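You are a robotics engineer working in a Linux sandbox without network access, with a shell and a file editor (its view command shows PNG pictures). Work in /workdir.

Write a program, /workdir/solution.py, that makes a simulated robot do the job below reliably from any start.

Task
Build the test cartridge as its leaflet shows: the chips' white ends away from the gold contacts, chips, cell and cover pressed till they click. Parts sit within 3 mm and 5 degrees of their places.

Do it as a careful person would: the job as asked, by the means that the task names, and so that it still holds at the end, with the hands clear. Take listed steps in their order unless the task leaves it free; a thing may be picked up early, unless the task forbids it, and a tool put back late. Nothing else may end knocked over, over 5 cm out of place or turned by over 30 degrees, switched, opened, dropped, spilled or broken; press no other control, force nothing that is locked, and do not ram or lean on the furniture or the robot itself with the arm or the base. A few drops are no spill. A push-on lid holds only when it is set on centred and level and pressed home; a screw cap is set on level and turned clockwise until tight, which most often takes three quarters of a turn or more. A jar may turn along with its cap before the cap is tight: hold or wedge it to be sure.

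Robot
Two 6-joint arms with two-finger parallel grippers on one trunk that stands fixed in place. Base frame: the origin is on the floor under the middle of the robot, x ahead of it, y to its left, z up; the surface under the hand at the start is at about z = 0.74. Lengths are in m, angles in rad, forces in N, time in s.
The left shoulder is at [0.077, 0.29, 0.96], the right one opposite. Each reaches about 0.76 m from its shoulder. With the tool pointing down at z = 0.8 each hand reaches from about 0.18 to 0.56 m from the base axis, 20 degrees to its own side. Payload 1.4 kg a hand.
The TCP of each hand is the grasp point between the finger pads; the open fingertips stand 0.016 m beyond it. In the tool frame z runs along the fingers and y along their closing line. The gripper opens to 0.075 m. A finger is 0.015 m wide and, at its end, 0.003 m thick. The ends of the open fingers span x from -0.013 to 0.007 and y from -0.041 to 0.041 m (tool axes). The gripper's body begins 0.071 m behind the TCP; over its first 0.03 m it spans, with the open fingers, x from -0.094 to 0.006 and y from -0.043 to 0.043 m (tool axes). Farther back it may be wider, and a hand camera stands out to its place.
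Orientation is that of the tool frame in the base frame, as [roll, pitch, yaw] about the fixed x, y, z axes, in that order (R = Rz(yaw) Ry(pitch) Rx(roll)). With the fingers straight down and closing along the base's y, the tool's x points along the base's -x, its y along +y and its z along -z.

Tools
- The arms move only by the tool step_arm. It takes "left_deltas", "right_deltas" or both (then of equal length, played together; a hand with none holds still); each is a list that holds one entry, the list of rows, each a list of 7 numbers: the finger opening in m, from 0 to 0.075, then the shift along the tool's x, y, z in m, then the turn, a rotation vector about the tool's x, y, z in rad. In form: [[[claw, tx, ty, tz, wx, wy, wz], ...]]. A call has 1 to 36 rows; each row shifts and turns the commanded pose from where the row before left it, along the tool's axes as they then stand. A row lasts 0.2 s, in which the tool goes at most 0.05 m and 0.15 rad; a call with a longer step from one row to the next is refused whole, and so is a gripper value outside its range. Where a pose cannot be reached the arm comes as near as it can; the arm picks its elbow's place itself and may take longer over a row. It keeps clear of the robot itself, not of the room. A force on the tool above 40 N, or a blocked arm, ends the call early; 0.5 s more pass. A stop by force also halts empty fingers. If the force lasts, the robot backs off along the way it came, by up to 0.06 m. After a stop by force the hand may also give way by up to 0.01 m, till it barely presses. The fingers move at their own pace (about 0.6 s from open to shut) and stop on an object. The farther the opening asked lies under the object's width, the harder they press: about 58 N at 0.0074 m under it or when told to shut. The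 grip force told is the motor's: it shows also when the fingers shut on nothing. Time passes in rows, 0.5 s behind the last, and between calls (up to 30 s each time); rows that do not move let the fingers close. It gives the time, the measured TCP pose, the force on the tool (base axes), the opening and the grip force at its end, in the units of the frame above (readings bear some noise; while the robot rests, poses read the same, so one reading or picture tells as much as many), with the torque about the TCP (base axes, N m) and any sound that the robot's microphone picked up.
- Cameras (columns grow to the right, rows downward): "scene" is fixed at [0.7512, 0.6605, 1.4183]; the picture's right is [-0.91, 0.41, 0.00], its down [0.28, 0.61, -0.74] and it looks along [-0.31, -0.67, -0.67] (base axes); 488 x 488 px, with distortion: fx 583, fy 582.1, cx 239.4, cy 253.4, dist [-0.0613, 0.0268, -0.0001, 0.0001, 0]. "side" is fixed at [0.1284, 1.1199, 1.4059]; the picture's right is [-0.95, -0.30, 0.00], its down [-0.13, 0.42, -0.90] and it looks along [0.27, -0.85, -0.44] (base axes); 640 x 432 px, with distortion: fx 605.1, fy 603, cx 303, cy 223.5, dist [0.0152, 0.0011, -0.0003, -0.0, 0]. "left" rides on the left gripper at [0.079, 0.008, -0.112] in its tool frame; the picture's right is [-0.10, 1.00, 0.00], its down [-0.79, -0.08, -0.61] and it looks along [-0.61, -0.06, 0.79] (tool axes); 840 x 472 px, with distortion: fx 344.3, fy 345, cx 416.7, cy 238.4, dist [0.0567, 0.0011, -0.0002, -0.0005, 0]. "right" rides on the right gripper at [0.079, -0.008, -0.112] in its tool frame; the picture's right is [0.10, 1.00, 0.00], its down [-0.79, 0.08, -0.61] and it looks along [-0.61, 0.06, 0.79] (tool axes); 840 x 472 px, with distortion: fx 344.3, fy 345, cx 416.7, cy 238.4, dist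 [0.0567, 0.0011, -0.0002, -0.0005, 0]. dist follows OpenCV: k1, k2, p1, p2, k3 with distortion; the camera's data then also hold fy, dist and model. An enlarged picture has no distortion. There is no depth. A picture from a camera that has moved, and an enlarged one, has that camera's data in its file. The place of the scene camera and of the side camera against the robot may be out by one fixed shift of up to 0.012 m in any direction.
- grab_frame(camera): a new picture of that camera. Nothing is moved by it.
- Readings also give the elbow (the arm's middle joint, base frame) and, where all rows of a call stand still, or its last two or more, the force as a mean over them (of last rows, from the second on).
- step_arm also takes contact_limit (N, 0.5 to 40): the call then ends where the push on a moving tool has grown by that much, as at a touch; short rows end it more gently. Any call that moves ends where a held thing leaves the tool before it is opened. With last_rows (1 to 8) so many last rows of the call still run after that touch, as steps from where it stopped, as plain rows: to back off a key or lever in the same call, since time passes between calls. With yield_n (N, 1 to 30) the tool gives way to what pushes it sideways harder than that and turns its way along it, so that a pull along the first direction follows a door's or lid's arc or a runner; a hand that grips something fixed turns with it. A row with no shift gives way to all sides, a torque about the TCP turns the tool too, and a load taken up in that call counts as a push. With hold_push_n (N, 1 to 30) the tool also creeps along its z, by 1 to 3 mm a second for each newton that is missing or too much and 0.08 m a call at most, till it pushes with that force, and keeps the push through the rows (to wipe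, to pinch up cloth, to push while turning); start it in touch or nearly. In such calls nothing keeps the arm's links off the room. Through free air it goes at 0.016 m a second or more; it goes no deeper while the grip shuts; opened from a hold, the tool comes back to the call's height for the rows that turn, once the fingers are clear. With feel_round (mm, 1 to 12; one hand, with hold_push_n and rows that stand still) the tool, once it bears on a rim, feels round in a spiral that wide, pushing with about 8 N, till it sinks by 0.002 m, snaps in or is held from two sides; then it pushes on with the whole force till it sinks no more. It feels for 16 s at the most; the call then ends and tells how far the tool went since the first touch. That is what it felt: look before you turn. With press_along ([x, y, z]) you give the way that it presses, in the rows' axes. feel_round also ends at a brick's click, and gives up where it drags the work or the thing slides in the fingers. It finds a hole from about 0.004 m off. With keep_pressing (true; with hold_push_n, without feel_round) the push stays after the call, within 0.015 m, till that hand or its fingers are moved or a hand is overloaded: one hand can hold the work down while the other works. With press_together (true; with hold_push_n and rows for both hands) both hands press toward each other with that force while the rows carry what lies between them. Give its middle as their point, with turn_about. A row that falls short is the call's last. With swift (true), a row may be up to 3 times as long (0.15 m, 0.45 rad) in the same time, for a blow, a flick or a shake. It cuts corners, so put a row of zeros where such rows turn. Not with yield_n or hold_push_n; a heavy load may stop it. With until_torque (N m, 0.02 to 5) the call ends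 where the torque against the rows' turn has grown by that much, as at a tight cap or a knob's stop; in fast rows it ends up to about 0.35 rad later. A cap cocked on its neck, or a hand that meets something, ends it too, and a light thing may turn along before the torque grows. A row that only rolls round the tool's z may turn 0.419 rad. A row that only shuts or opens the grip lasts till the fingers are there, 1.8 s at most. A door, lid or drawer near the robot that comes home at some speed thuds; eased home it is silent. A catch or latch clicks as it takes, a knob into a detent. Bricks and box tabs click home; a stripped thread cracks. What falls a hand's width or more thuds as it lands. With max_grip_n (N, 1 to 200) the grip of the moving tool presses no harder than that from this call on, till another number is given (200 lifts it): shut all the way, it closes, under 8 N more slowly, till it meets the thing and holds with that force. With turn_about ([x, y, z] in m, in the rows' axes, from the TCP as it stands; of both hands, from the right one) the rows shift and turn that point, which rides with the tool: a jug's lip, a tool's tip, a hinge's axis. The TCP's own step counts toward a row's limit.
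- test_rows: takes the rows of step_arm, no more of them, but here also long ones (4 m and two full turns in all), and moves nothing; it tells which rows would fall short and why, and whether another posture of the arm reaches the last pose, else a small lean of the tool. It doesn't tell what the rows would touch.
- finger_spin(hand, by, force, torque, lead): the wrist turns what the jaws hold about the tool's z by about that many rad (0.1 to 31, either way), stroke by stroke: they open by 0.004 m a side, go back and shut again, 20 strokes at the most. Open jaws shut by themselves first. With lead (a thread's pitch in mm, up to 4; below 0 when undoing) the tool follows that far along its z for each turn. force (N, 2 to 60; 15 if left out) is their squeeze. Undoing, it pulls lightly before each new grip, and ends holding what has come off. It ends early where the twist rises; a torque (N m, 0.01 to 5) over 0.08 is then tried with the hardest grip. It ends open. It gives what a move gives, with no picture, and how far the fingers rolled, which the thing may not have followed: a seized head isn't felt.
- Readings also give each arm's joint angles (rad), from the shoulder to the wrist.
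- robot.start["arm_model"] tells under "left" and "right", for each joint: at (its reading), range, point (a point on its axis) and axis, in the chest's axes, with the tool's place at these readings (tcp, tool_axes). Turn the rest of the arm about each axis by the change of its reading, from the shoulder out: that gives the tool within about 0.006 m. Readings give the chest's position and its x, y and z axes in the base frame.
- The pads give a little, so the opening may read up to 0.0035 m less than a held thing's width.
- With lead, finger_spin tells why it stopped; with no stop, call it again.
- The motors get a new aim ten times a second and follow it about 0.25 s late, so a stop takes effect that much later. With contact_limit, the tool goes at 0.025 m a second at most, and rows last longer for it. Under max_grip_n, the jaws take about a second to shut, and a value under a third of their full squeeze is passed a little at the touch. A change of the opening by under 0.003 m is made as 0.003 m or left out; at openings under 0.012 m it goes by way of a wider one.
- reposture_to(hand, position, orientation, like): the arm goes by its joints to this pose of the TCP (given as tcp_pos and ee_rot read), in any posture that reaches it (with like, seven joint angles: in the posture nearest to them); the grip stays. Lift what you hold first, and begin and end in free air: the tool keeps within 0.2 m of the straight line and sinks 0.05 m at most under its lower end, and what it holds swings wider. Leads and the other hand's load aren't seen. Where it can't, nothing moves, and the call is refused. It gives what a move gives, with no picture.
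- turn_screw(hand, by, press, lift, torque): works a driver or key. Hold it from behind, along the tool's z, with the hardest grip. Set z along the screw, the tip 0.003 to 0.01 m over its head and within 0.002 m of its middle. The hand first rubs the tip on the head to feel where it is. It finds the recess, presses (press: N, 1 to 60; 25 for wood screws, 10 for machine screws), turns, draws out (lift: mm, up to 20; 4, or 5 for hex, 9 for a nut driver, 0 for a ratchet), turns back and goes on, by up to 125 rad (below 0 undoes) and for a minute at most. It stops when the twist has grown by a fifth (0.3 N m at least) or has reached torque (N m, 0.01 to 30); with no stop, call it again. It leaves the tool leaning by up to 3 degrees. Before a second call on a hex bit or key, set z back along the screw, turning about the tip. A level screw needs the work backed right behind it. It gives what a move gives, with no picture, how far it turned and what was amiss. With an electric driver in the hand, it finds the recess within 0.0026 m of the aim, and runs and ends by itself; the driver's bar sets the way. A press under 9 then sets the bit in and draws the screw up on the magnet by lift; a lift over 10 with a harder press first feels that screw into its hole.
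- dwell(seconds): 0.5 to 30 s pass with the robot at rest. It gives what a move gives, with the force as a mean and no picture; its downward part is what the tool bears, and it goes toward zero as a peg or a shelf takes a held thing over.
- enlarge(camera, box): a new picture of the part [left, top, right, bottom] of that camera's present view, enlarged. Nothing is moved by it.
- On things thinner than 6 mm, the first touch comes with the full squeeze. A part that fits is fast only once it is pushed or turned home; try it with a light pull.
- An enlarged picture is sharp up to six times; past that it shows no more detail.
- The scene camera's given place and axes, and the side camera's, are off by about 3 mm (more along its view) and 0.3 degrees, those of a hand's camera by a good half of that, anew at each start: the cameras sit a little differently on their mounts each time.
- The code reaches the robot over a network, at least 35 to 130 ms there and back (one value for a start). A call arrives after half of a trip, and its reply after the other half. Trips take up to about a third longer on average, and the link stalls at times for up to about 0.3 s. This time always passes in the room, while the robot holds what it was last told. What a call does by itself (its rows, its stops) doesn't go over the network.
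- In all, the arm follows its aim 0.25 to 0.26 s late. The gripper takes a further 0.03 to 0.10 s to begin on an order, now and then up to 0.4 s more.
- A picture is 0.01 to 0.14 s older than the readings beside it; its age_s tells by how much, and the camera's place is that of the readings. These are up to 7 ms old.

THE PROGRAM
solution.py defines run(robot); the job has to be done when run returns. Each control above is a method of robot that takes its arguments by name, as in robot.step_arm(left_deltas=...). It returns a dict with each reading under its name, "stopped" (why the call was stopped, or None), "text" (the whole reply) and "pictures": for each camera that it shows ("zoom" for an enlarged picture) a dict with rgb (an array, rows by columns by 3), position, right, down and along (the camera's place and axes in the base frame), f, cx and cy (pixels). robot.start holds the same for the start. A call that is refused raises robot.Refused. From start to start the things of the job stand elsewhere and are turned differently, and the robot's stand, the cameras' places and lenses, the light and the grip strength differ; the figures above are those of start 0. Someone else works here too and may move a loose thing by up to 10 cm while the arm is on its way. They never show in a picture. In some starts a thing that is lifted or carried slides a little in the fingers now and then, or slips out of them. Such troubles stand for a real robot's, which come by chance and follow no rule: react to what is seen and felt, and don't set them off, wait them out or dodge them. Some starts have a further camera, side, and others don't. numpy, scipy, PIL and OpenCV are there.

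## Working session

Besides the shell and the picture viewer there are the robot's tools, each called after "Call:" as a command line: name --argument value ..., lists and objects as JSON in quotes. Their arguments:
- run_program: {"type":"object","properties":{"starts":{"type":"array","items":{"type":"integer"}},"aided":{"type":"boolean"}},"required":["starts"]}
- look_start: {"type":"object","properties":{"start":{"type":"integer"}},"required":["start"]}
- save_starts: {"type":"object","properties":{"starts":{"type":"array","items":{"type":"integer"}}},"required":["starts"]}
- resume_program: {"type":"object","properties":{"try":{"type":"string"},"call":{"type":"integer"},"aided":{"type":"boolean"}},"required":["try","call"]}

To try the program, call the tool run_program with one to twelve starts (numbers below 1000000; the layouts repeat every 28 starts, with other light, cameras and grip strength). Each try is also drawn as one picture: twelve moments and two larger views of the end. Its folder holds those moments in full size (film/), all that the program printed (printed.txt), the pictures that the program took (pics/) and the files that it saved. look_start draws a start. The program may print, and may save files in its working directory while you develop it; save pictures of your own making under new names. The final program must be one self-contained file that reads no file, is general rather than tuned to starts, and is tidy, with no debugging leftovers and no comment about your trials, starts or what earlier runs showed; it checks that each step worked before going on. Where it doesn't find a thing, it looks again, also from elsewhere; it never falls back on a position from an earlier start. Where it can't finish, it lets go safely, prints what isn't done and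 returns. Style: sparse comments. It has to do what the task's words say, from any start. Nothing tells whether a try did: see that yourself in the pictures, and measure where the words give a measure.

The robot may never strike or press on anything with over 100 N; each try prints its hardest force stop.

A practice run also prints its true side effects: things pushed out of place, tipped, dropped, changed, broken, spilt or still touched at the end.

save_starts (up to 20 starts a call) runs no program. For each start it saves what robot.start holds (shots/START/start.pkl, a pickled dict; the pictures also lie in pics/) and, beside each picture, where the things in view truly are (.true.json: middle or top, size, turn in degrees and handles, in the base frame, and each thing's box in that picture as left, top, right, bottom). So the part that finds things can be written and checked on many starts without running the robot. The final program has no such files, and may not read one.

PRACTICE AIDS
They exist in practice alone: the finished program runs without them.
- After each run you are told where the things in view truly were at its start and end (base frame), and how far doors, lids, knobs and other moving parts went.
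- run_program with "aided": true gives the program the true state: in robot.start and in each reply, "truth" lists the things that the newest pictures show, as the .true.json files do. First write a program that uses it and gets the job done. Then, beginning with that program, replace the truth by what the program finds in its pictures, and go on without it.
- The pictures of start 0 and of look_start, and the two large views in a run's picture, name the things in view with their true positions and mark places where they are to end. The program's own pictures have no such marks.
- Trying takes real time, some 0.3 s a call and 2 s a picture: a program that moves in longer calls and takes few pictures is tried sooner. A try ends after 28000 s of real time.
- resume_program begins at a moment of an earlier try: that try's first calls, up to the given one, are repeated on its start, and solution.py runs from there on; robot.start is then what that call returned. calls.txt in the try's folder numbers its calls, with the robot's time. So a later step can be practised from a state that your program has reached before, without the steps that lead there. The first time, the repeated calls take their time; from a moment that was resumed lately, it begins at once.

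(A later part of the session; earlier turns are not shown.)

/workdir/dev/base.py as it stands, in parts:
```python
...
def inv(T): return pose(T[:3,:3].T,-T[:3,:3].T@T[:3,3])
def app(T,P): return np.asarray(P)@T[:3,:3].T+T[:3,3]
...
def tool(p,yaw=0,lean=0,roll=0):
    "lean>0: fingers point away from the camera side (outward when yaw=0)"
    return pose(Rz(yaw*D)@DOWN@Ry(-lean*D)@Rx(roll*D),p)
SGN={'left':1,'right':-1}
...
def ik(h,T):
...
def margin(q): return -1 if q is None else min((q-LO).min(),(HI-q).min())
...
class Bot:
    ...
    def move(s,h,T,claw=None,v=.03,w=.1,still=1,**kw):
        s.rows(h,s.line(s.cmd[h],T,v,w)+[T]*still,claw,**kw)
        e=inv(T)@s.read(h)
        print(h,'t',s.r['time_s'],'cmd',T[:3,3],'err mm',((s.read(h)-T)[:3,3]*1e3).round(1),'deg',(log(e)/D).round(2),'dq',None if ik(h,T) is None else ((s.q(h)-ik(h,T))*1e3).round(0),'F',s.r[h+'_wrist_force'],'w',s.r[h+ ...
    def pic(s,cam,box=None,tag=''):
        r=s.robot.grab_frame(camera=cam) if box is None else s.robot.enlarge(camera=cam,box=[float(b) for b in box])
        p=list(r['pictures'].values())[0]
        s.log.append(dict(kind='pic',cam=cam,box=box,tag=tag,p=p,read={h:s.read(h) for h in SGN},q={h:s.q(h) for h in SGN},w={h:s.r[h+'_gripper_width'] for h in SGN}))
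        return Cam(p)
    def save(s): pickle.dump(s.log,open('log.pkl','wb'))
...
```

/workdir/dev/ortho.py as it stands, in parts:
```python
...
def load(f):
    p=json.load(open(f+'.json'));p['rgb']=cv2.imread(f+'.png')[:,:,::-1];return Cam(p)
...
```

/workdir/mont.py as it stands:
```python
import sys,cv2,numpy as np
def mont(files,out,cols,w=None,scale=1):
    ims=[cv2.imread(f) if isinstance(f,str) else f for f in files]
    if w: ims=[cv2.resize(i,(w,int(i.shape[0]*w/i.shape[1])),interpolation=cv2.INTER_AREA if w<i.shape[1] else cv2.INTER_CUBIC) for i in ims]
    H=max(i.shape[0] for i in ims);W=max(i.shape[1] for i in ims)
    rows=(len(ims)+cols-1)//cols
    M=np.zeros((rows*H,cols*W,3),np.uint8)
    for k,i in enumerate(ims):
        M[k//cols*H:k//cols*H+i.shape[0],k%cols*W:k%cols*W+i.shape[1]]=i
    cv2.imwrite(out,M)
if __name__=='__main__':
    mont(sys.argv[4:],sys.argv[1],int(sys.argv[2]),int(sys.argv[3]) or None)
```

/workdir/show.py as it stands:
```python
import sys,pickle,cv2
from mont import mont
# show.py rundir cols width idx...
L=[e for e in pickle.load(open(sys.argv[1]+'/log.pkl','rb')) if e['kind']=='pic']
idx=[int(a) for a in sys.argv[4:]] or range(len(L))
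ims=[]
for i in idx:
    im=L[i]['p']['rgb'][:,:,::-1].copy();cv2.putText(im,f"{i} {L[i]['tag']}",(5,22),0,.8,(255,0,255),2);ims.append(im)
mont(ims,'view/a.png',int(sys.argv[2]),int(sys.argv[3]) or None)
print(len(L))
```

View /workdir/view/a.png

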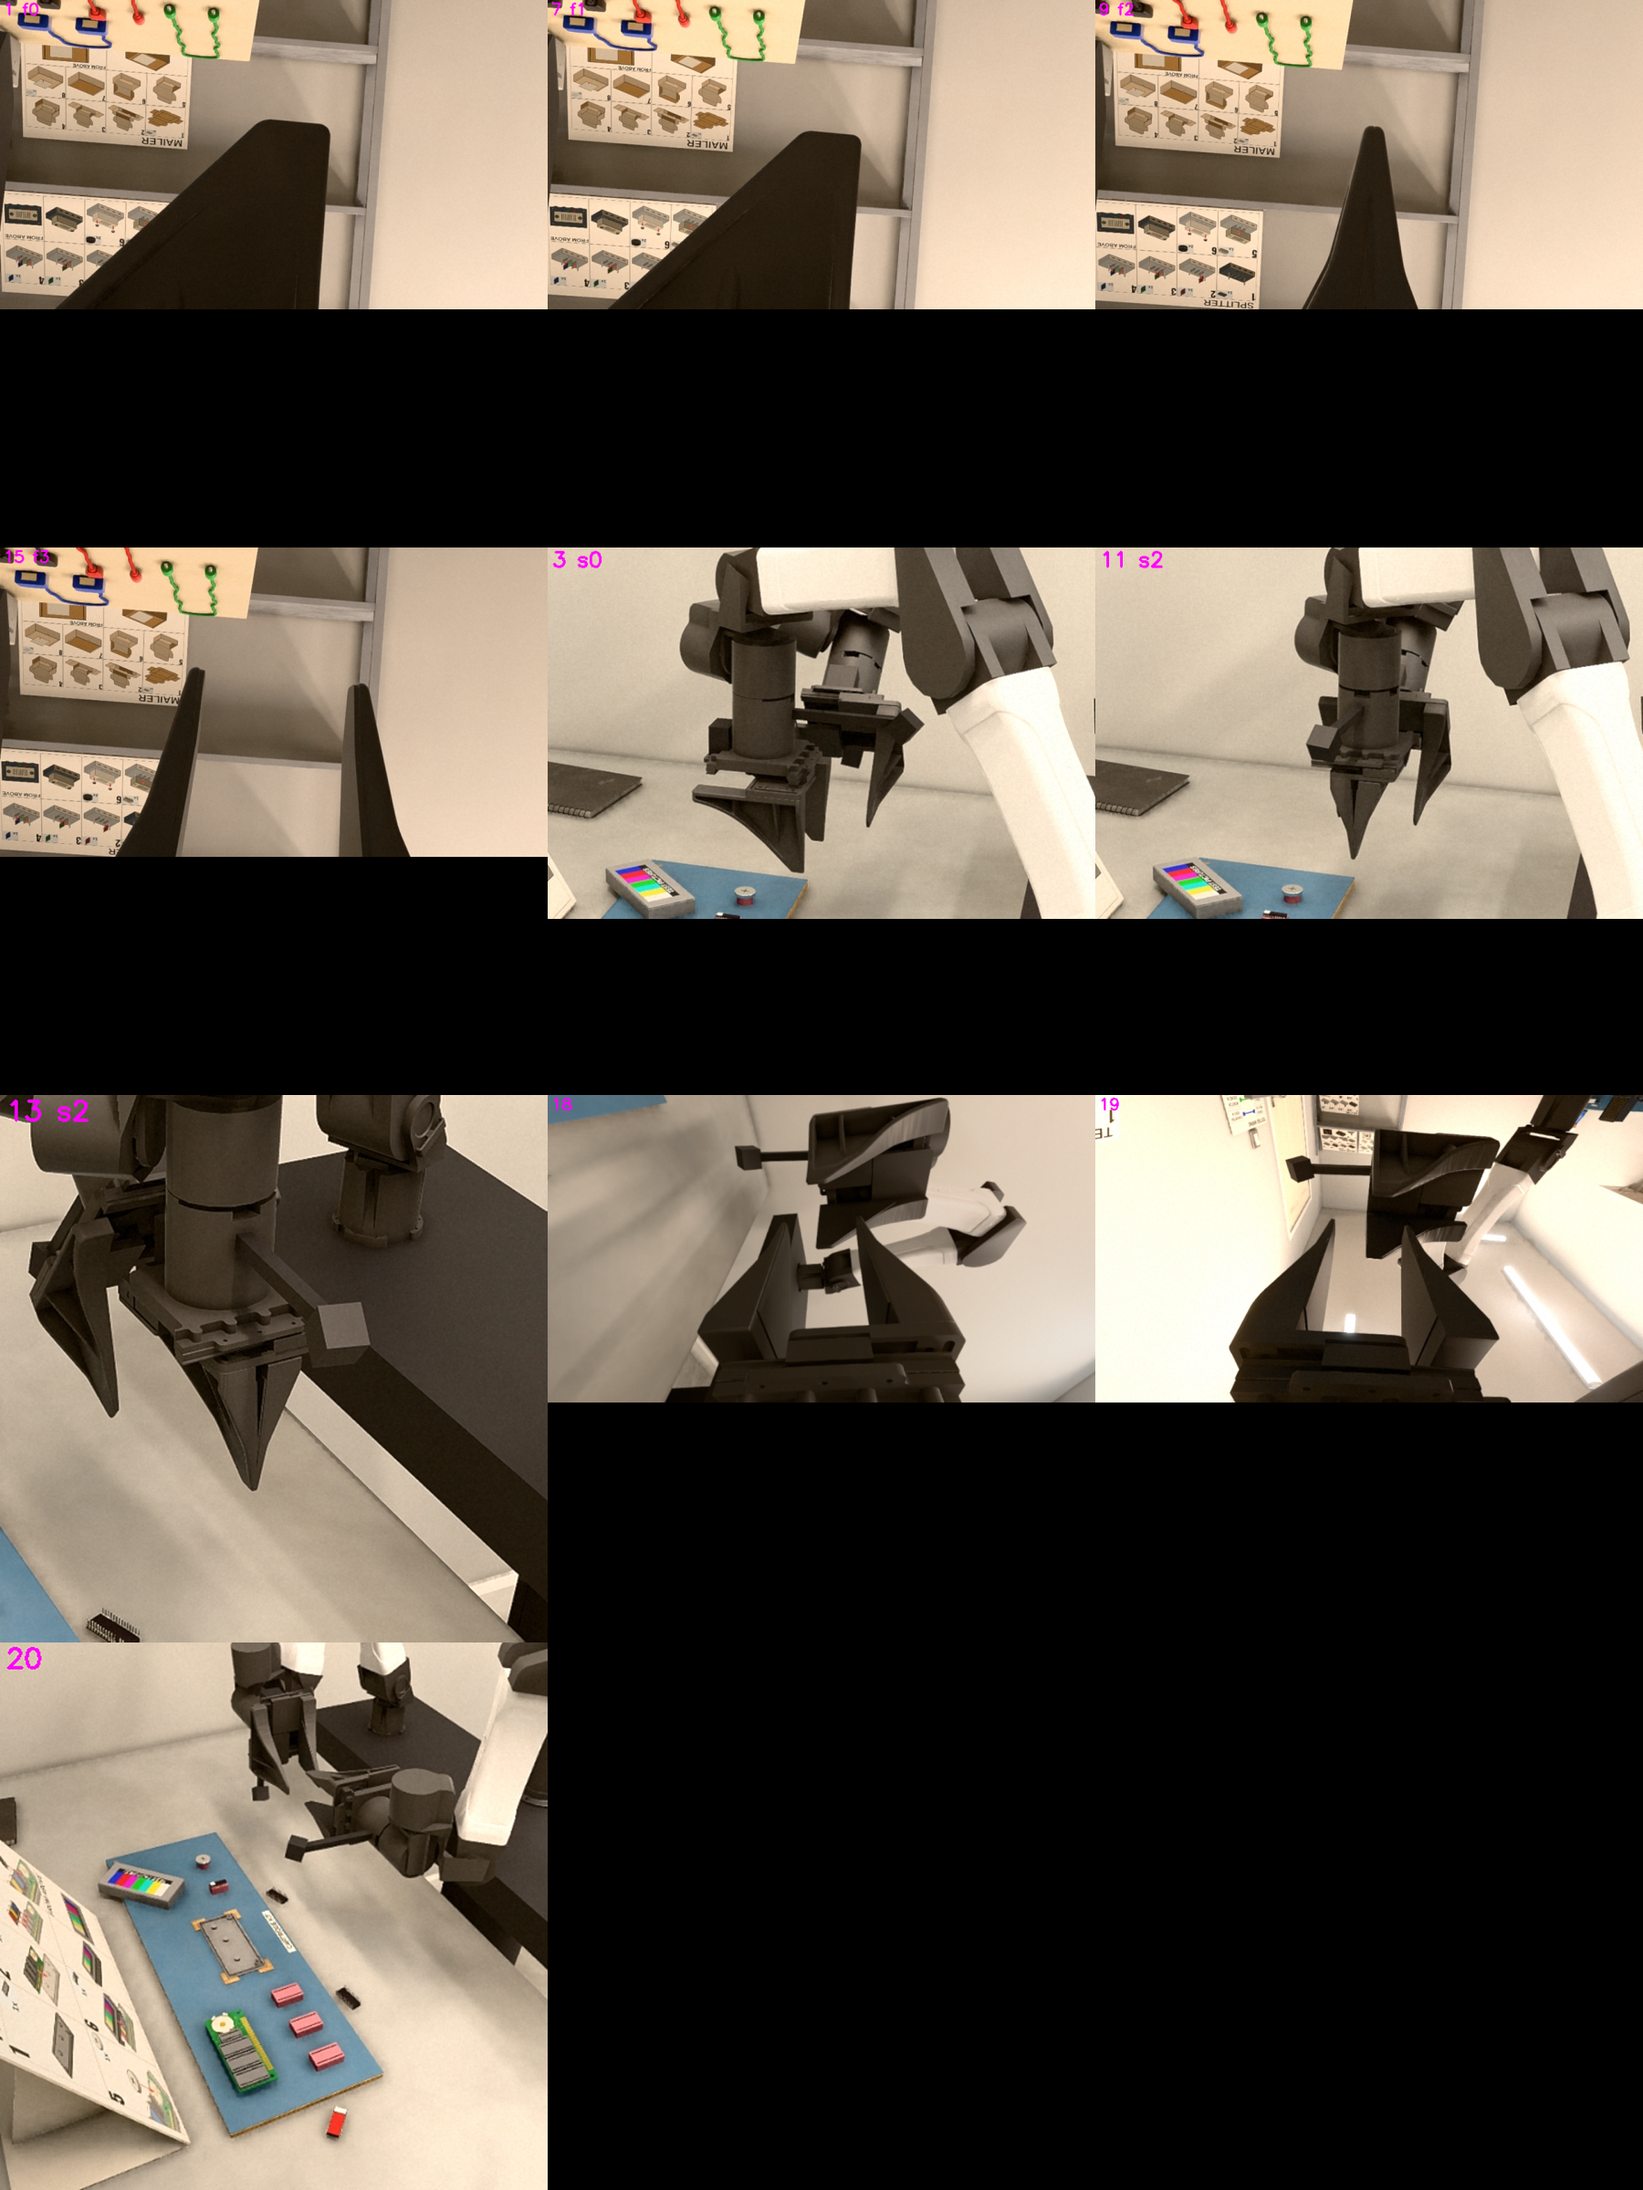

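```bash
cd /workdir; rm -f view/a.png; cp mont.py dev/; python3 dev/ortho.py
```

```text
(no output)
```

View /workdir/view/a.png

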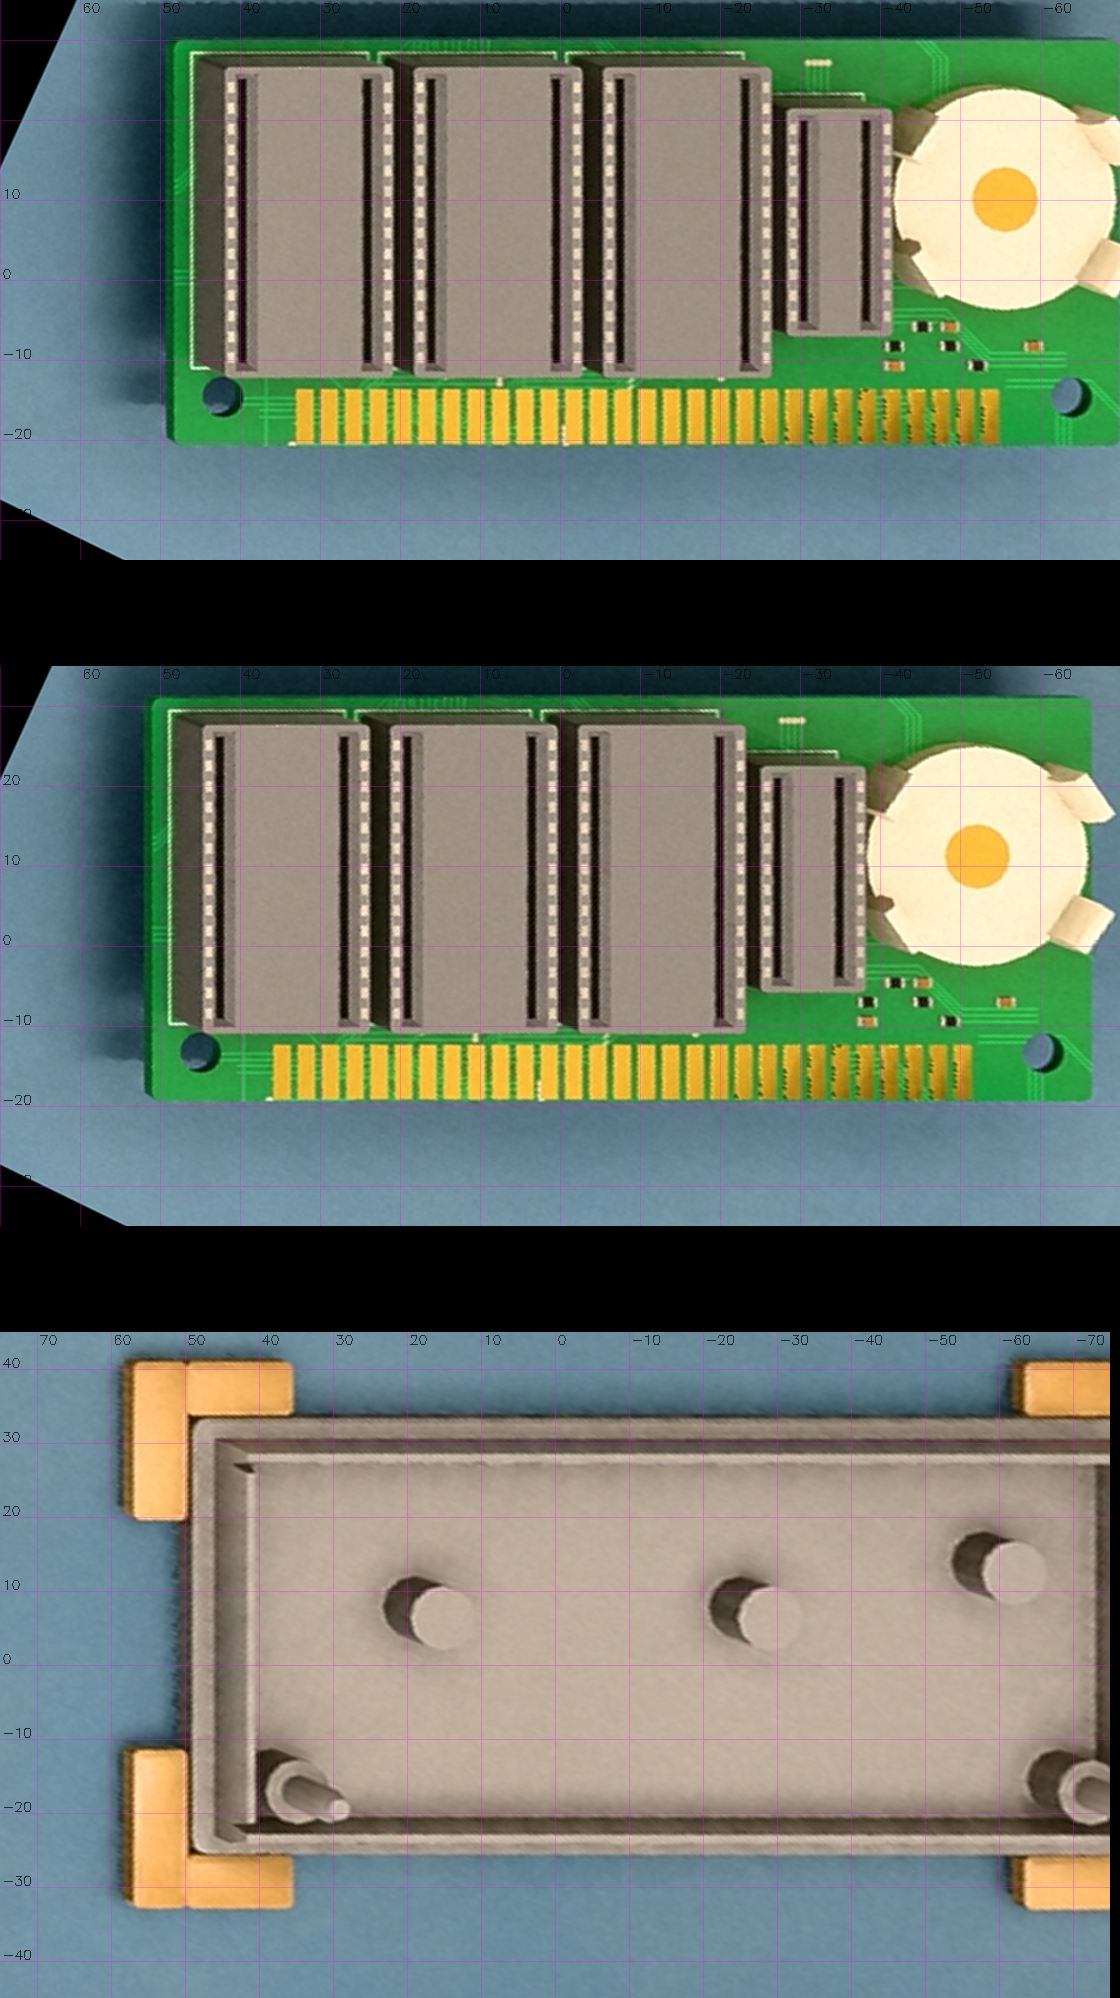

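```bash
cd /workdir; cat > solution.py <<'E'
import sys,os; sys.path.insert(0,'/workdir/dev')
from base import *
def boxat(c,P,w):
    p=app(inv(c.T),P);u=c.cx+c.f*p[0]/p[2];v=c.cy+c.fy*p[1]/p[2]
    h=w*c.rgb.shape[0]/c.rgb.shape[1]
    u=np.clip(u,w/2,c.rgb.shape[1]-w/2);v=np.clip(v,h/2,c.rgb.shape[0]-h/2)
    return [u-w/2,v-h/2,u+w/2,v+h/2]
def run(robot):
    b=Bot(robot)
    for h in SGN: b.pic(h,[280,140,560,297],tag='fing')
    b.move('right',tool([.28,-.42,.96]))
    def look(h,T,*targets):
        if margin(ik(h,T))<0.02: print('skip',T[:3,3]);return
        b.move(h,T);c=b.pic(h,tag='wide')
        for n,P,w in targets: b.pic(h,boxat(c,P,w),tag=n)
    pcb=('pcb',[.573,.205,.767],340);hold=('holder',[.575,.175,.767],150);sh=('shell',[.51,.02,.755],360);peg=('peg',[.491,.072,.758],140);red=('red',[.508,.334,.745],150);mem=('back',[.401,.173,.745],150);fo=('foam',[.48,.195,.76],340)
    look('left',tool([.585,.205,.815],0,25),pcb,hold,fo)
    look('left',tool([.56,.17,.815],-50,30),pcb,hold)
    look('left',tool([.57,.23,.815],40,30),pcb,hold)
    look('left',tool([.52,.34,.80],0,25),red)
    look('left',tool([.53,.36,.80],46,25),red)
    look('left',tool([.52,.30,.80],-44,35),red)
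    look('left',tool([.49,.37,.80],100,0),red)
    look('left',tool([.42,.18,.80],10,25),mem,fo)
    look('left',tool([.40,.14,.80],-80,35),mem)
    look('left',tool([.42,.21,.81],60,5),mem,fo)
    look('left',tool([.53,.04,.81],0,25),sh,peg)
    look('left',tool([.51,.0,.81],-90,35),sh,peg)
    look('left',tool([.53,.0,.81],-45,35),sh,peg)
    b.move('left',tool([.45,.1,.9]))
    b.move('left',tool([.28,.42,.96]))
    cov=('cover',[.591,-.155,.765],380);lo=('logic',[.48,-.105,.762],140);ce=('cell',[.48,-.175,.762],140)
    b.move('right',tool([.45,-.2,.9]))
    look('right',tool([.50,-.13,.81],0,25),lo,ce)
    look('right',tool([.48,-.10,.81],90,30),lo,ce)
    look('right',tool([.50,-.10,.81],45,30),lo,ce)
    look('right',tool([.59,-.15,.82],0,25),cov)
    look('right',tool([.58,-.13,.82],50,30),cov)
    look('right',tool([.52,.02,.81],45,30),sh)
    look('right',tool([.51,.04,.81],90,30),sh)
    b.move('right',tool([.45,-.2,.9]))
    b.move('right',tool([.28,-.42,.96]))
    for cam in ['scene','side']:
        c=b.pic(cam,tag='wide')
        for n,P,w in [('kit',[.525,.02,.75],300),pcb,sh,cov,fo,lo]: b.pic(cam,boxat(c,P,300 if n=='kit' else 110),tag=n)
    b.save()
E
```

```text
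(no output)
```

Call:
run_program --starts '[0]'

```text
start 0: the program ran to its end; ended at 93 s after 94 calls; force stops 0; side effects: none; picture: runs/007_start0/film.png
truly, at the start (base frame, m): cartridge board middle [0.573, 0.205, 0.767], turned -90.0 degrees; program chip middle [0.508, 0.334, 0.745], turned 136.0 degrees; picture chip middle [0.398, -0.062, 0.745], turned -159.0 degrees; memory chip middle [0.401, 0.173, 0.745], turned 10.0 degrees; logic chip middle [0.48, -0.105, 0.763], turned -90.0 degrees; coin cell middle [0.48, -0.175, 0.763], turned -90.0 degrees; cartridge cover middle [0.591, -0.155, 0.761], turned -45.0 degrees; cartridge bottom shell middle [0.51, 0.02, 0.757], turned -90.0 degrees; cartridge kit board middle [0.525, 0.02, 0.751], turned -90.0 degrees
truly, at the end (base frame, m): cartridge board middle [0.573, 0.205, 0.767], turned -90.0 degrees; program chip middle [0.508, 0.334, 0.745], turned 136.0 degrees; picture chip middle [0.398, -0.062, 0.745], turned -159.0 degrees; memory chip middle [0.401, 0.173, 0.745], turned 10.0 degrees; logic chip middle [0.48, -0.105, 0.763], turned -90.0 degrees; coin cell middle [0.48, -0.175, 0.763], turned -90.0 degrees; cartridge cover middle [0.591, -0.155, 0.761], turned -45.0 degrees
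8 0.8 ] err mm [0.  0.2 0. ] deg [ 0.04  0.42 -0.11] dq [-3.  4. -7.  9. -5.  1.] F [-1.3, 0.9, -1.4] w 0.0749
left t 38.6 cmd [0.4  0.14 0.8 ] err mm [-0.2  0.1  0.4] deg [-0.16 -0.01  0.06] dq [ 1. -3.  3. -2.  2.  1.] F [-0.2, 0.0, 0.9] w 0.0749
left t 44.7 cmd [0.42 0.21 0.81] err mm [ 0.1 -0.5  0.7] deg [0.13 0.13 0.49] dq [ 0. -1. -0. -1. -2. -9.] F [-2.7, -0.1, 0.2] w 0.0749
left t 48.1 cmd [0.53 0.04 0.81] err mm [-0.8 -1.8  1.7] deg [ 0.12  0.19 -0.19] dq [ 2.  1. -8. 10. -4.  5.] F [-3.8, 2.4, 1.0] w 0.0749
left t 52.5 cmd [0.51 0.   0.81] err mm [-0.4 -0.6  1. ] deg [0.22 0.11 0.18] dq [ 1.  3. -8.  9. -0. -5.] F [5.4, -1.7, -0.5] w 0.0749
left t 55.4 cmd [0.53 0.   0.81] err mm [-1.3 -1.2 -0.2] deg [0.49 0.28 0.24] dq [  2.   3. -10.  13.  -6.  -4.] F [4.2, -2.1, 0.3] w 0.0749
left t 58.5 cmd [0.45 0.1  0.9 ] err mm [-0.4  0.7  1. ] deg [0.09 0.23 0.72] dq [ -1.   1.  -7.   7.  -2. -13.] F [1.4, -0.3, 1.6] w 0.0749
left t 62.0 cmd [0.28 0.42 0.96] err mm [ 2.   1.1 -1.7] deg [-0.43  0.4  -0.03] dq [ 5. 13. -5. -3.  9.  5.] F [2.7, 1.3, 0.3] w 0.0749
right t 64.8 cmd [ 0.45 -0.2   0.9 ] err mm [-0.4  1.   0.7] deg [-0.32 -0.11 -0.21] dq [ 1. -5.  4. -3. -4. -3.] F [-8.3, -2.3, -1.8] w 0.0749
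right t 66.6 cmd [ 0.5  -0.13  0.81] err mm [-2.4  0.3  0.7] deg [-0.06  0.08 -0.19] dq [ 3. -7.  9. -1. -3. -2.] F [1.9, 0.3, 0.9] w 0.0749
right t 71.0 cmd [ 0.48 -0.1   0.81] err mm [0.5 0.2 1.3] deg [0.24 0.09 0.26] dq [ 1. -2. -0.  1.  3.  6.] F [-3.1, -1.4, 1.6] w 0.0749
right t 73.8 cmd [ 0.5  -0.1   0.81] err mm [-1.   0.1 -1.4] deg [-0.27 -0.02  0.19] dq [-2.  1.  3. -4. -5.  0.] F [1.1, 0.0, -1.8] w 0.0749
right t 76.6 cmd [ 0.59 -0.15  0.82] err mm [0.5 0.7 0.8] deg [-0.24  0.02 -0.08] dq [-1.  0. -3.  3. -4. -2.] F [7.4, 2.1, 0.4] w 0.0749
right t 79.5 cmd [ 0.58 -0.13  0.82] err mm [-0.9  0.3 -0.3] deg [-0.    0.09  0.15] dq [ 2. -2.  5. -2.  2.  4.] F [3.6, -0.1, 0.3] w 0.0749
right t 81.7 cmd [0.52 0.02 0.81] err mm [1.2 1.6 1.5] deg [-0.36 -0.31 -0.26] dq [ -0.   3. -10.   4.  -7.  -5.] F [-3.7, -2.9, 0.0] w 0.0749
right t 84.4 cmd [0.51 0.04 0.81] err mm [1.7 0.6 1.6] deg [ 0.41 -0.02  0.16] dq [  1.   4. -13.   3.   4.   7.] F [-6.4, -3.6, 0.2] w 0.0749
right t 88.9 cmd [ 0.45 -0.2   0.9 ] err mm [-1.1 -0.8 -1.5] deg [-0.09 -0.11 -0.21] dq [ -1.  -9.  22. -15.   0.  -4.] F [0.2, -1.0, -0.8] w 0.0749
right t 91.7 cmd [ 0.28 -0.42  0.96] err mm [ 2.1 -2.3 -0.2] deg [ 0.21 -0.11  0.09] dq [-2.  8. -7. -3.  2. -1.] F [1.9, -1.7, -0.3] w 0.0749
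```

```bash
cd /workdir; python3 -c "
import pickle
L=[e for e in pickle.load(open('runs/007_start0/log.pkl','rb')) if e['kind']=='pic']
print([(i,e['tag']) for i,e in enumerate(L) if e['tag']!='wide'])"
```

```text
[(0, 'fing'), (1, 'fing'), (3, 'pcb'), (4, 'holder'), (5, 'foam'), (7, 'pcb'), (8, 'holder'), (10, 'pcb'), (11, 'holder'), (13, 'red'), (15, 'red'), (17, 'red'), (19, 'red'), (21, 'back'), (22, 'foam'), (24, 'back'), (26, 'back'), (27, 'foam'), (29, 'shell'), (30, 'peg'), (32, 'shell'), (33, 'peg'), (35, 'shell'), (36, 'peg'), (38, 'logic'), (39, 'cell'), (41, 'logic'), (42, 'cell'), (44, 'logic'), (45, 'cell'), (47, 'cover'), (49, 'cover'), (51, 'shell'), (53, 'shell'), (55, 'kit'), (56, 'pcb'), (57, 'shell'), (58, 'cover'), (59, 'foam'), (60, 'logic'), (62, 'kit'), (63, 'pcb'), (64, 'shell'), (65, 'cover'), (66, 'foam'), (67, 'logic')]
```

```bash
cd /workdir; rm -f view/a.png; python3 show.py runs/007_start0 2 840 4 8 15 17 24 30 41 42 49 33
```

```text
68
```

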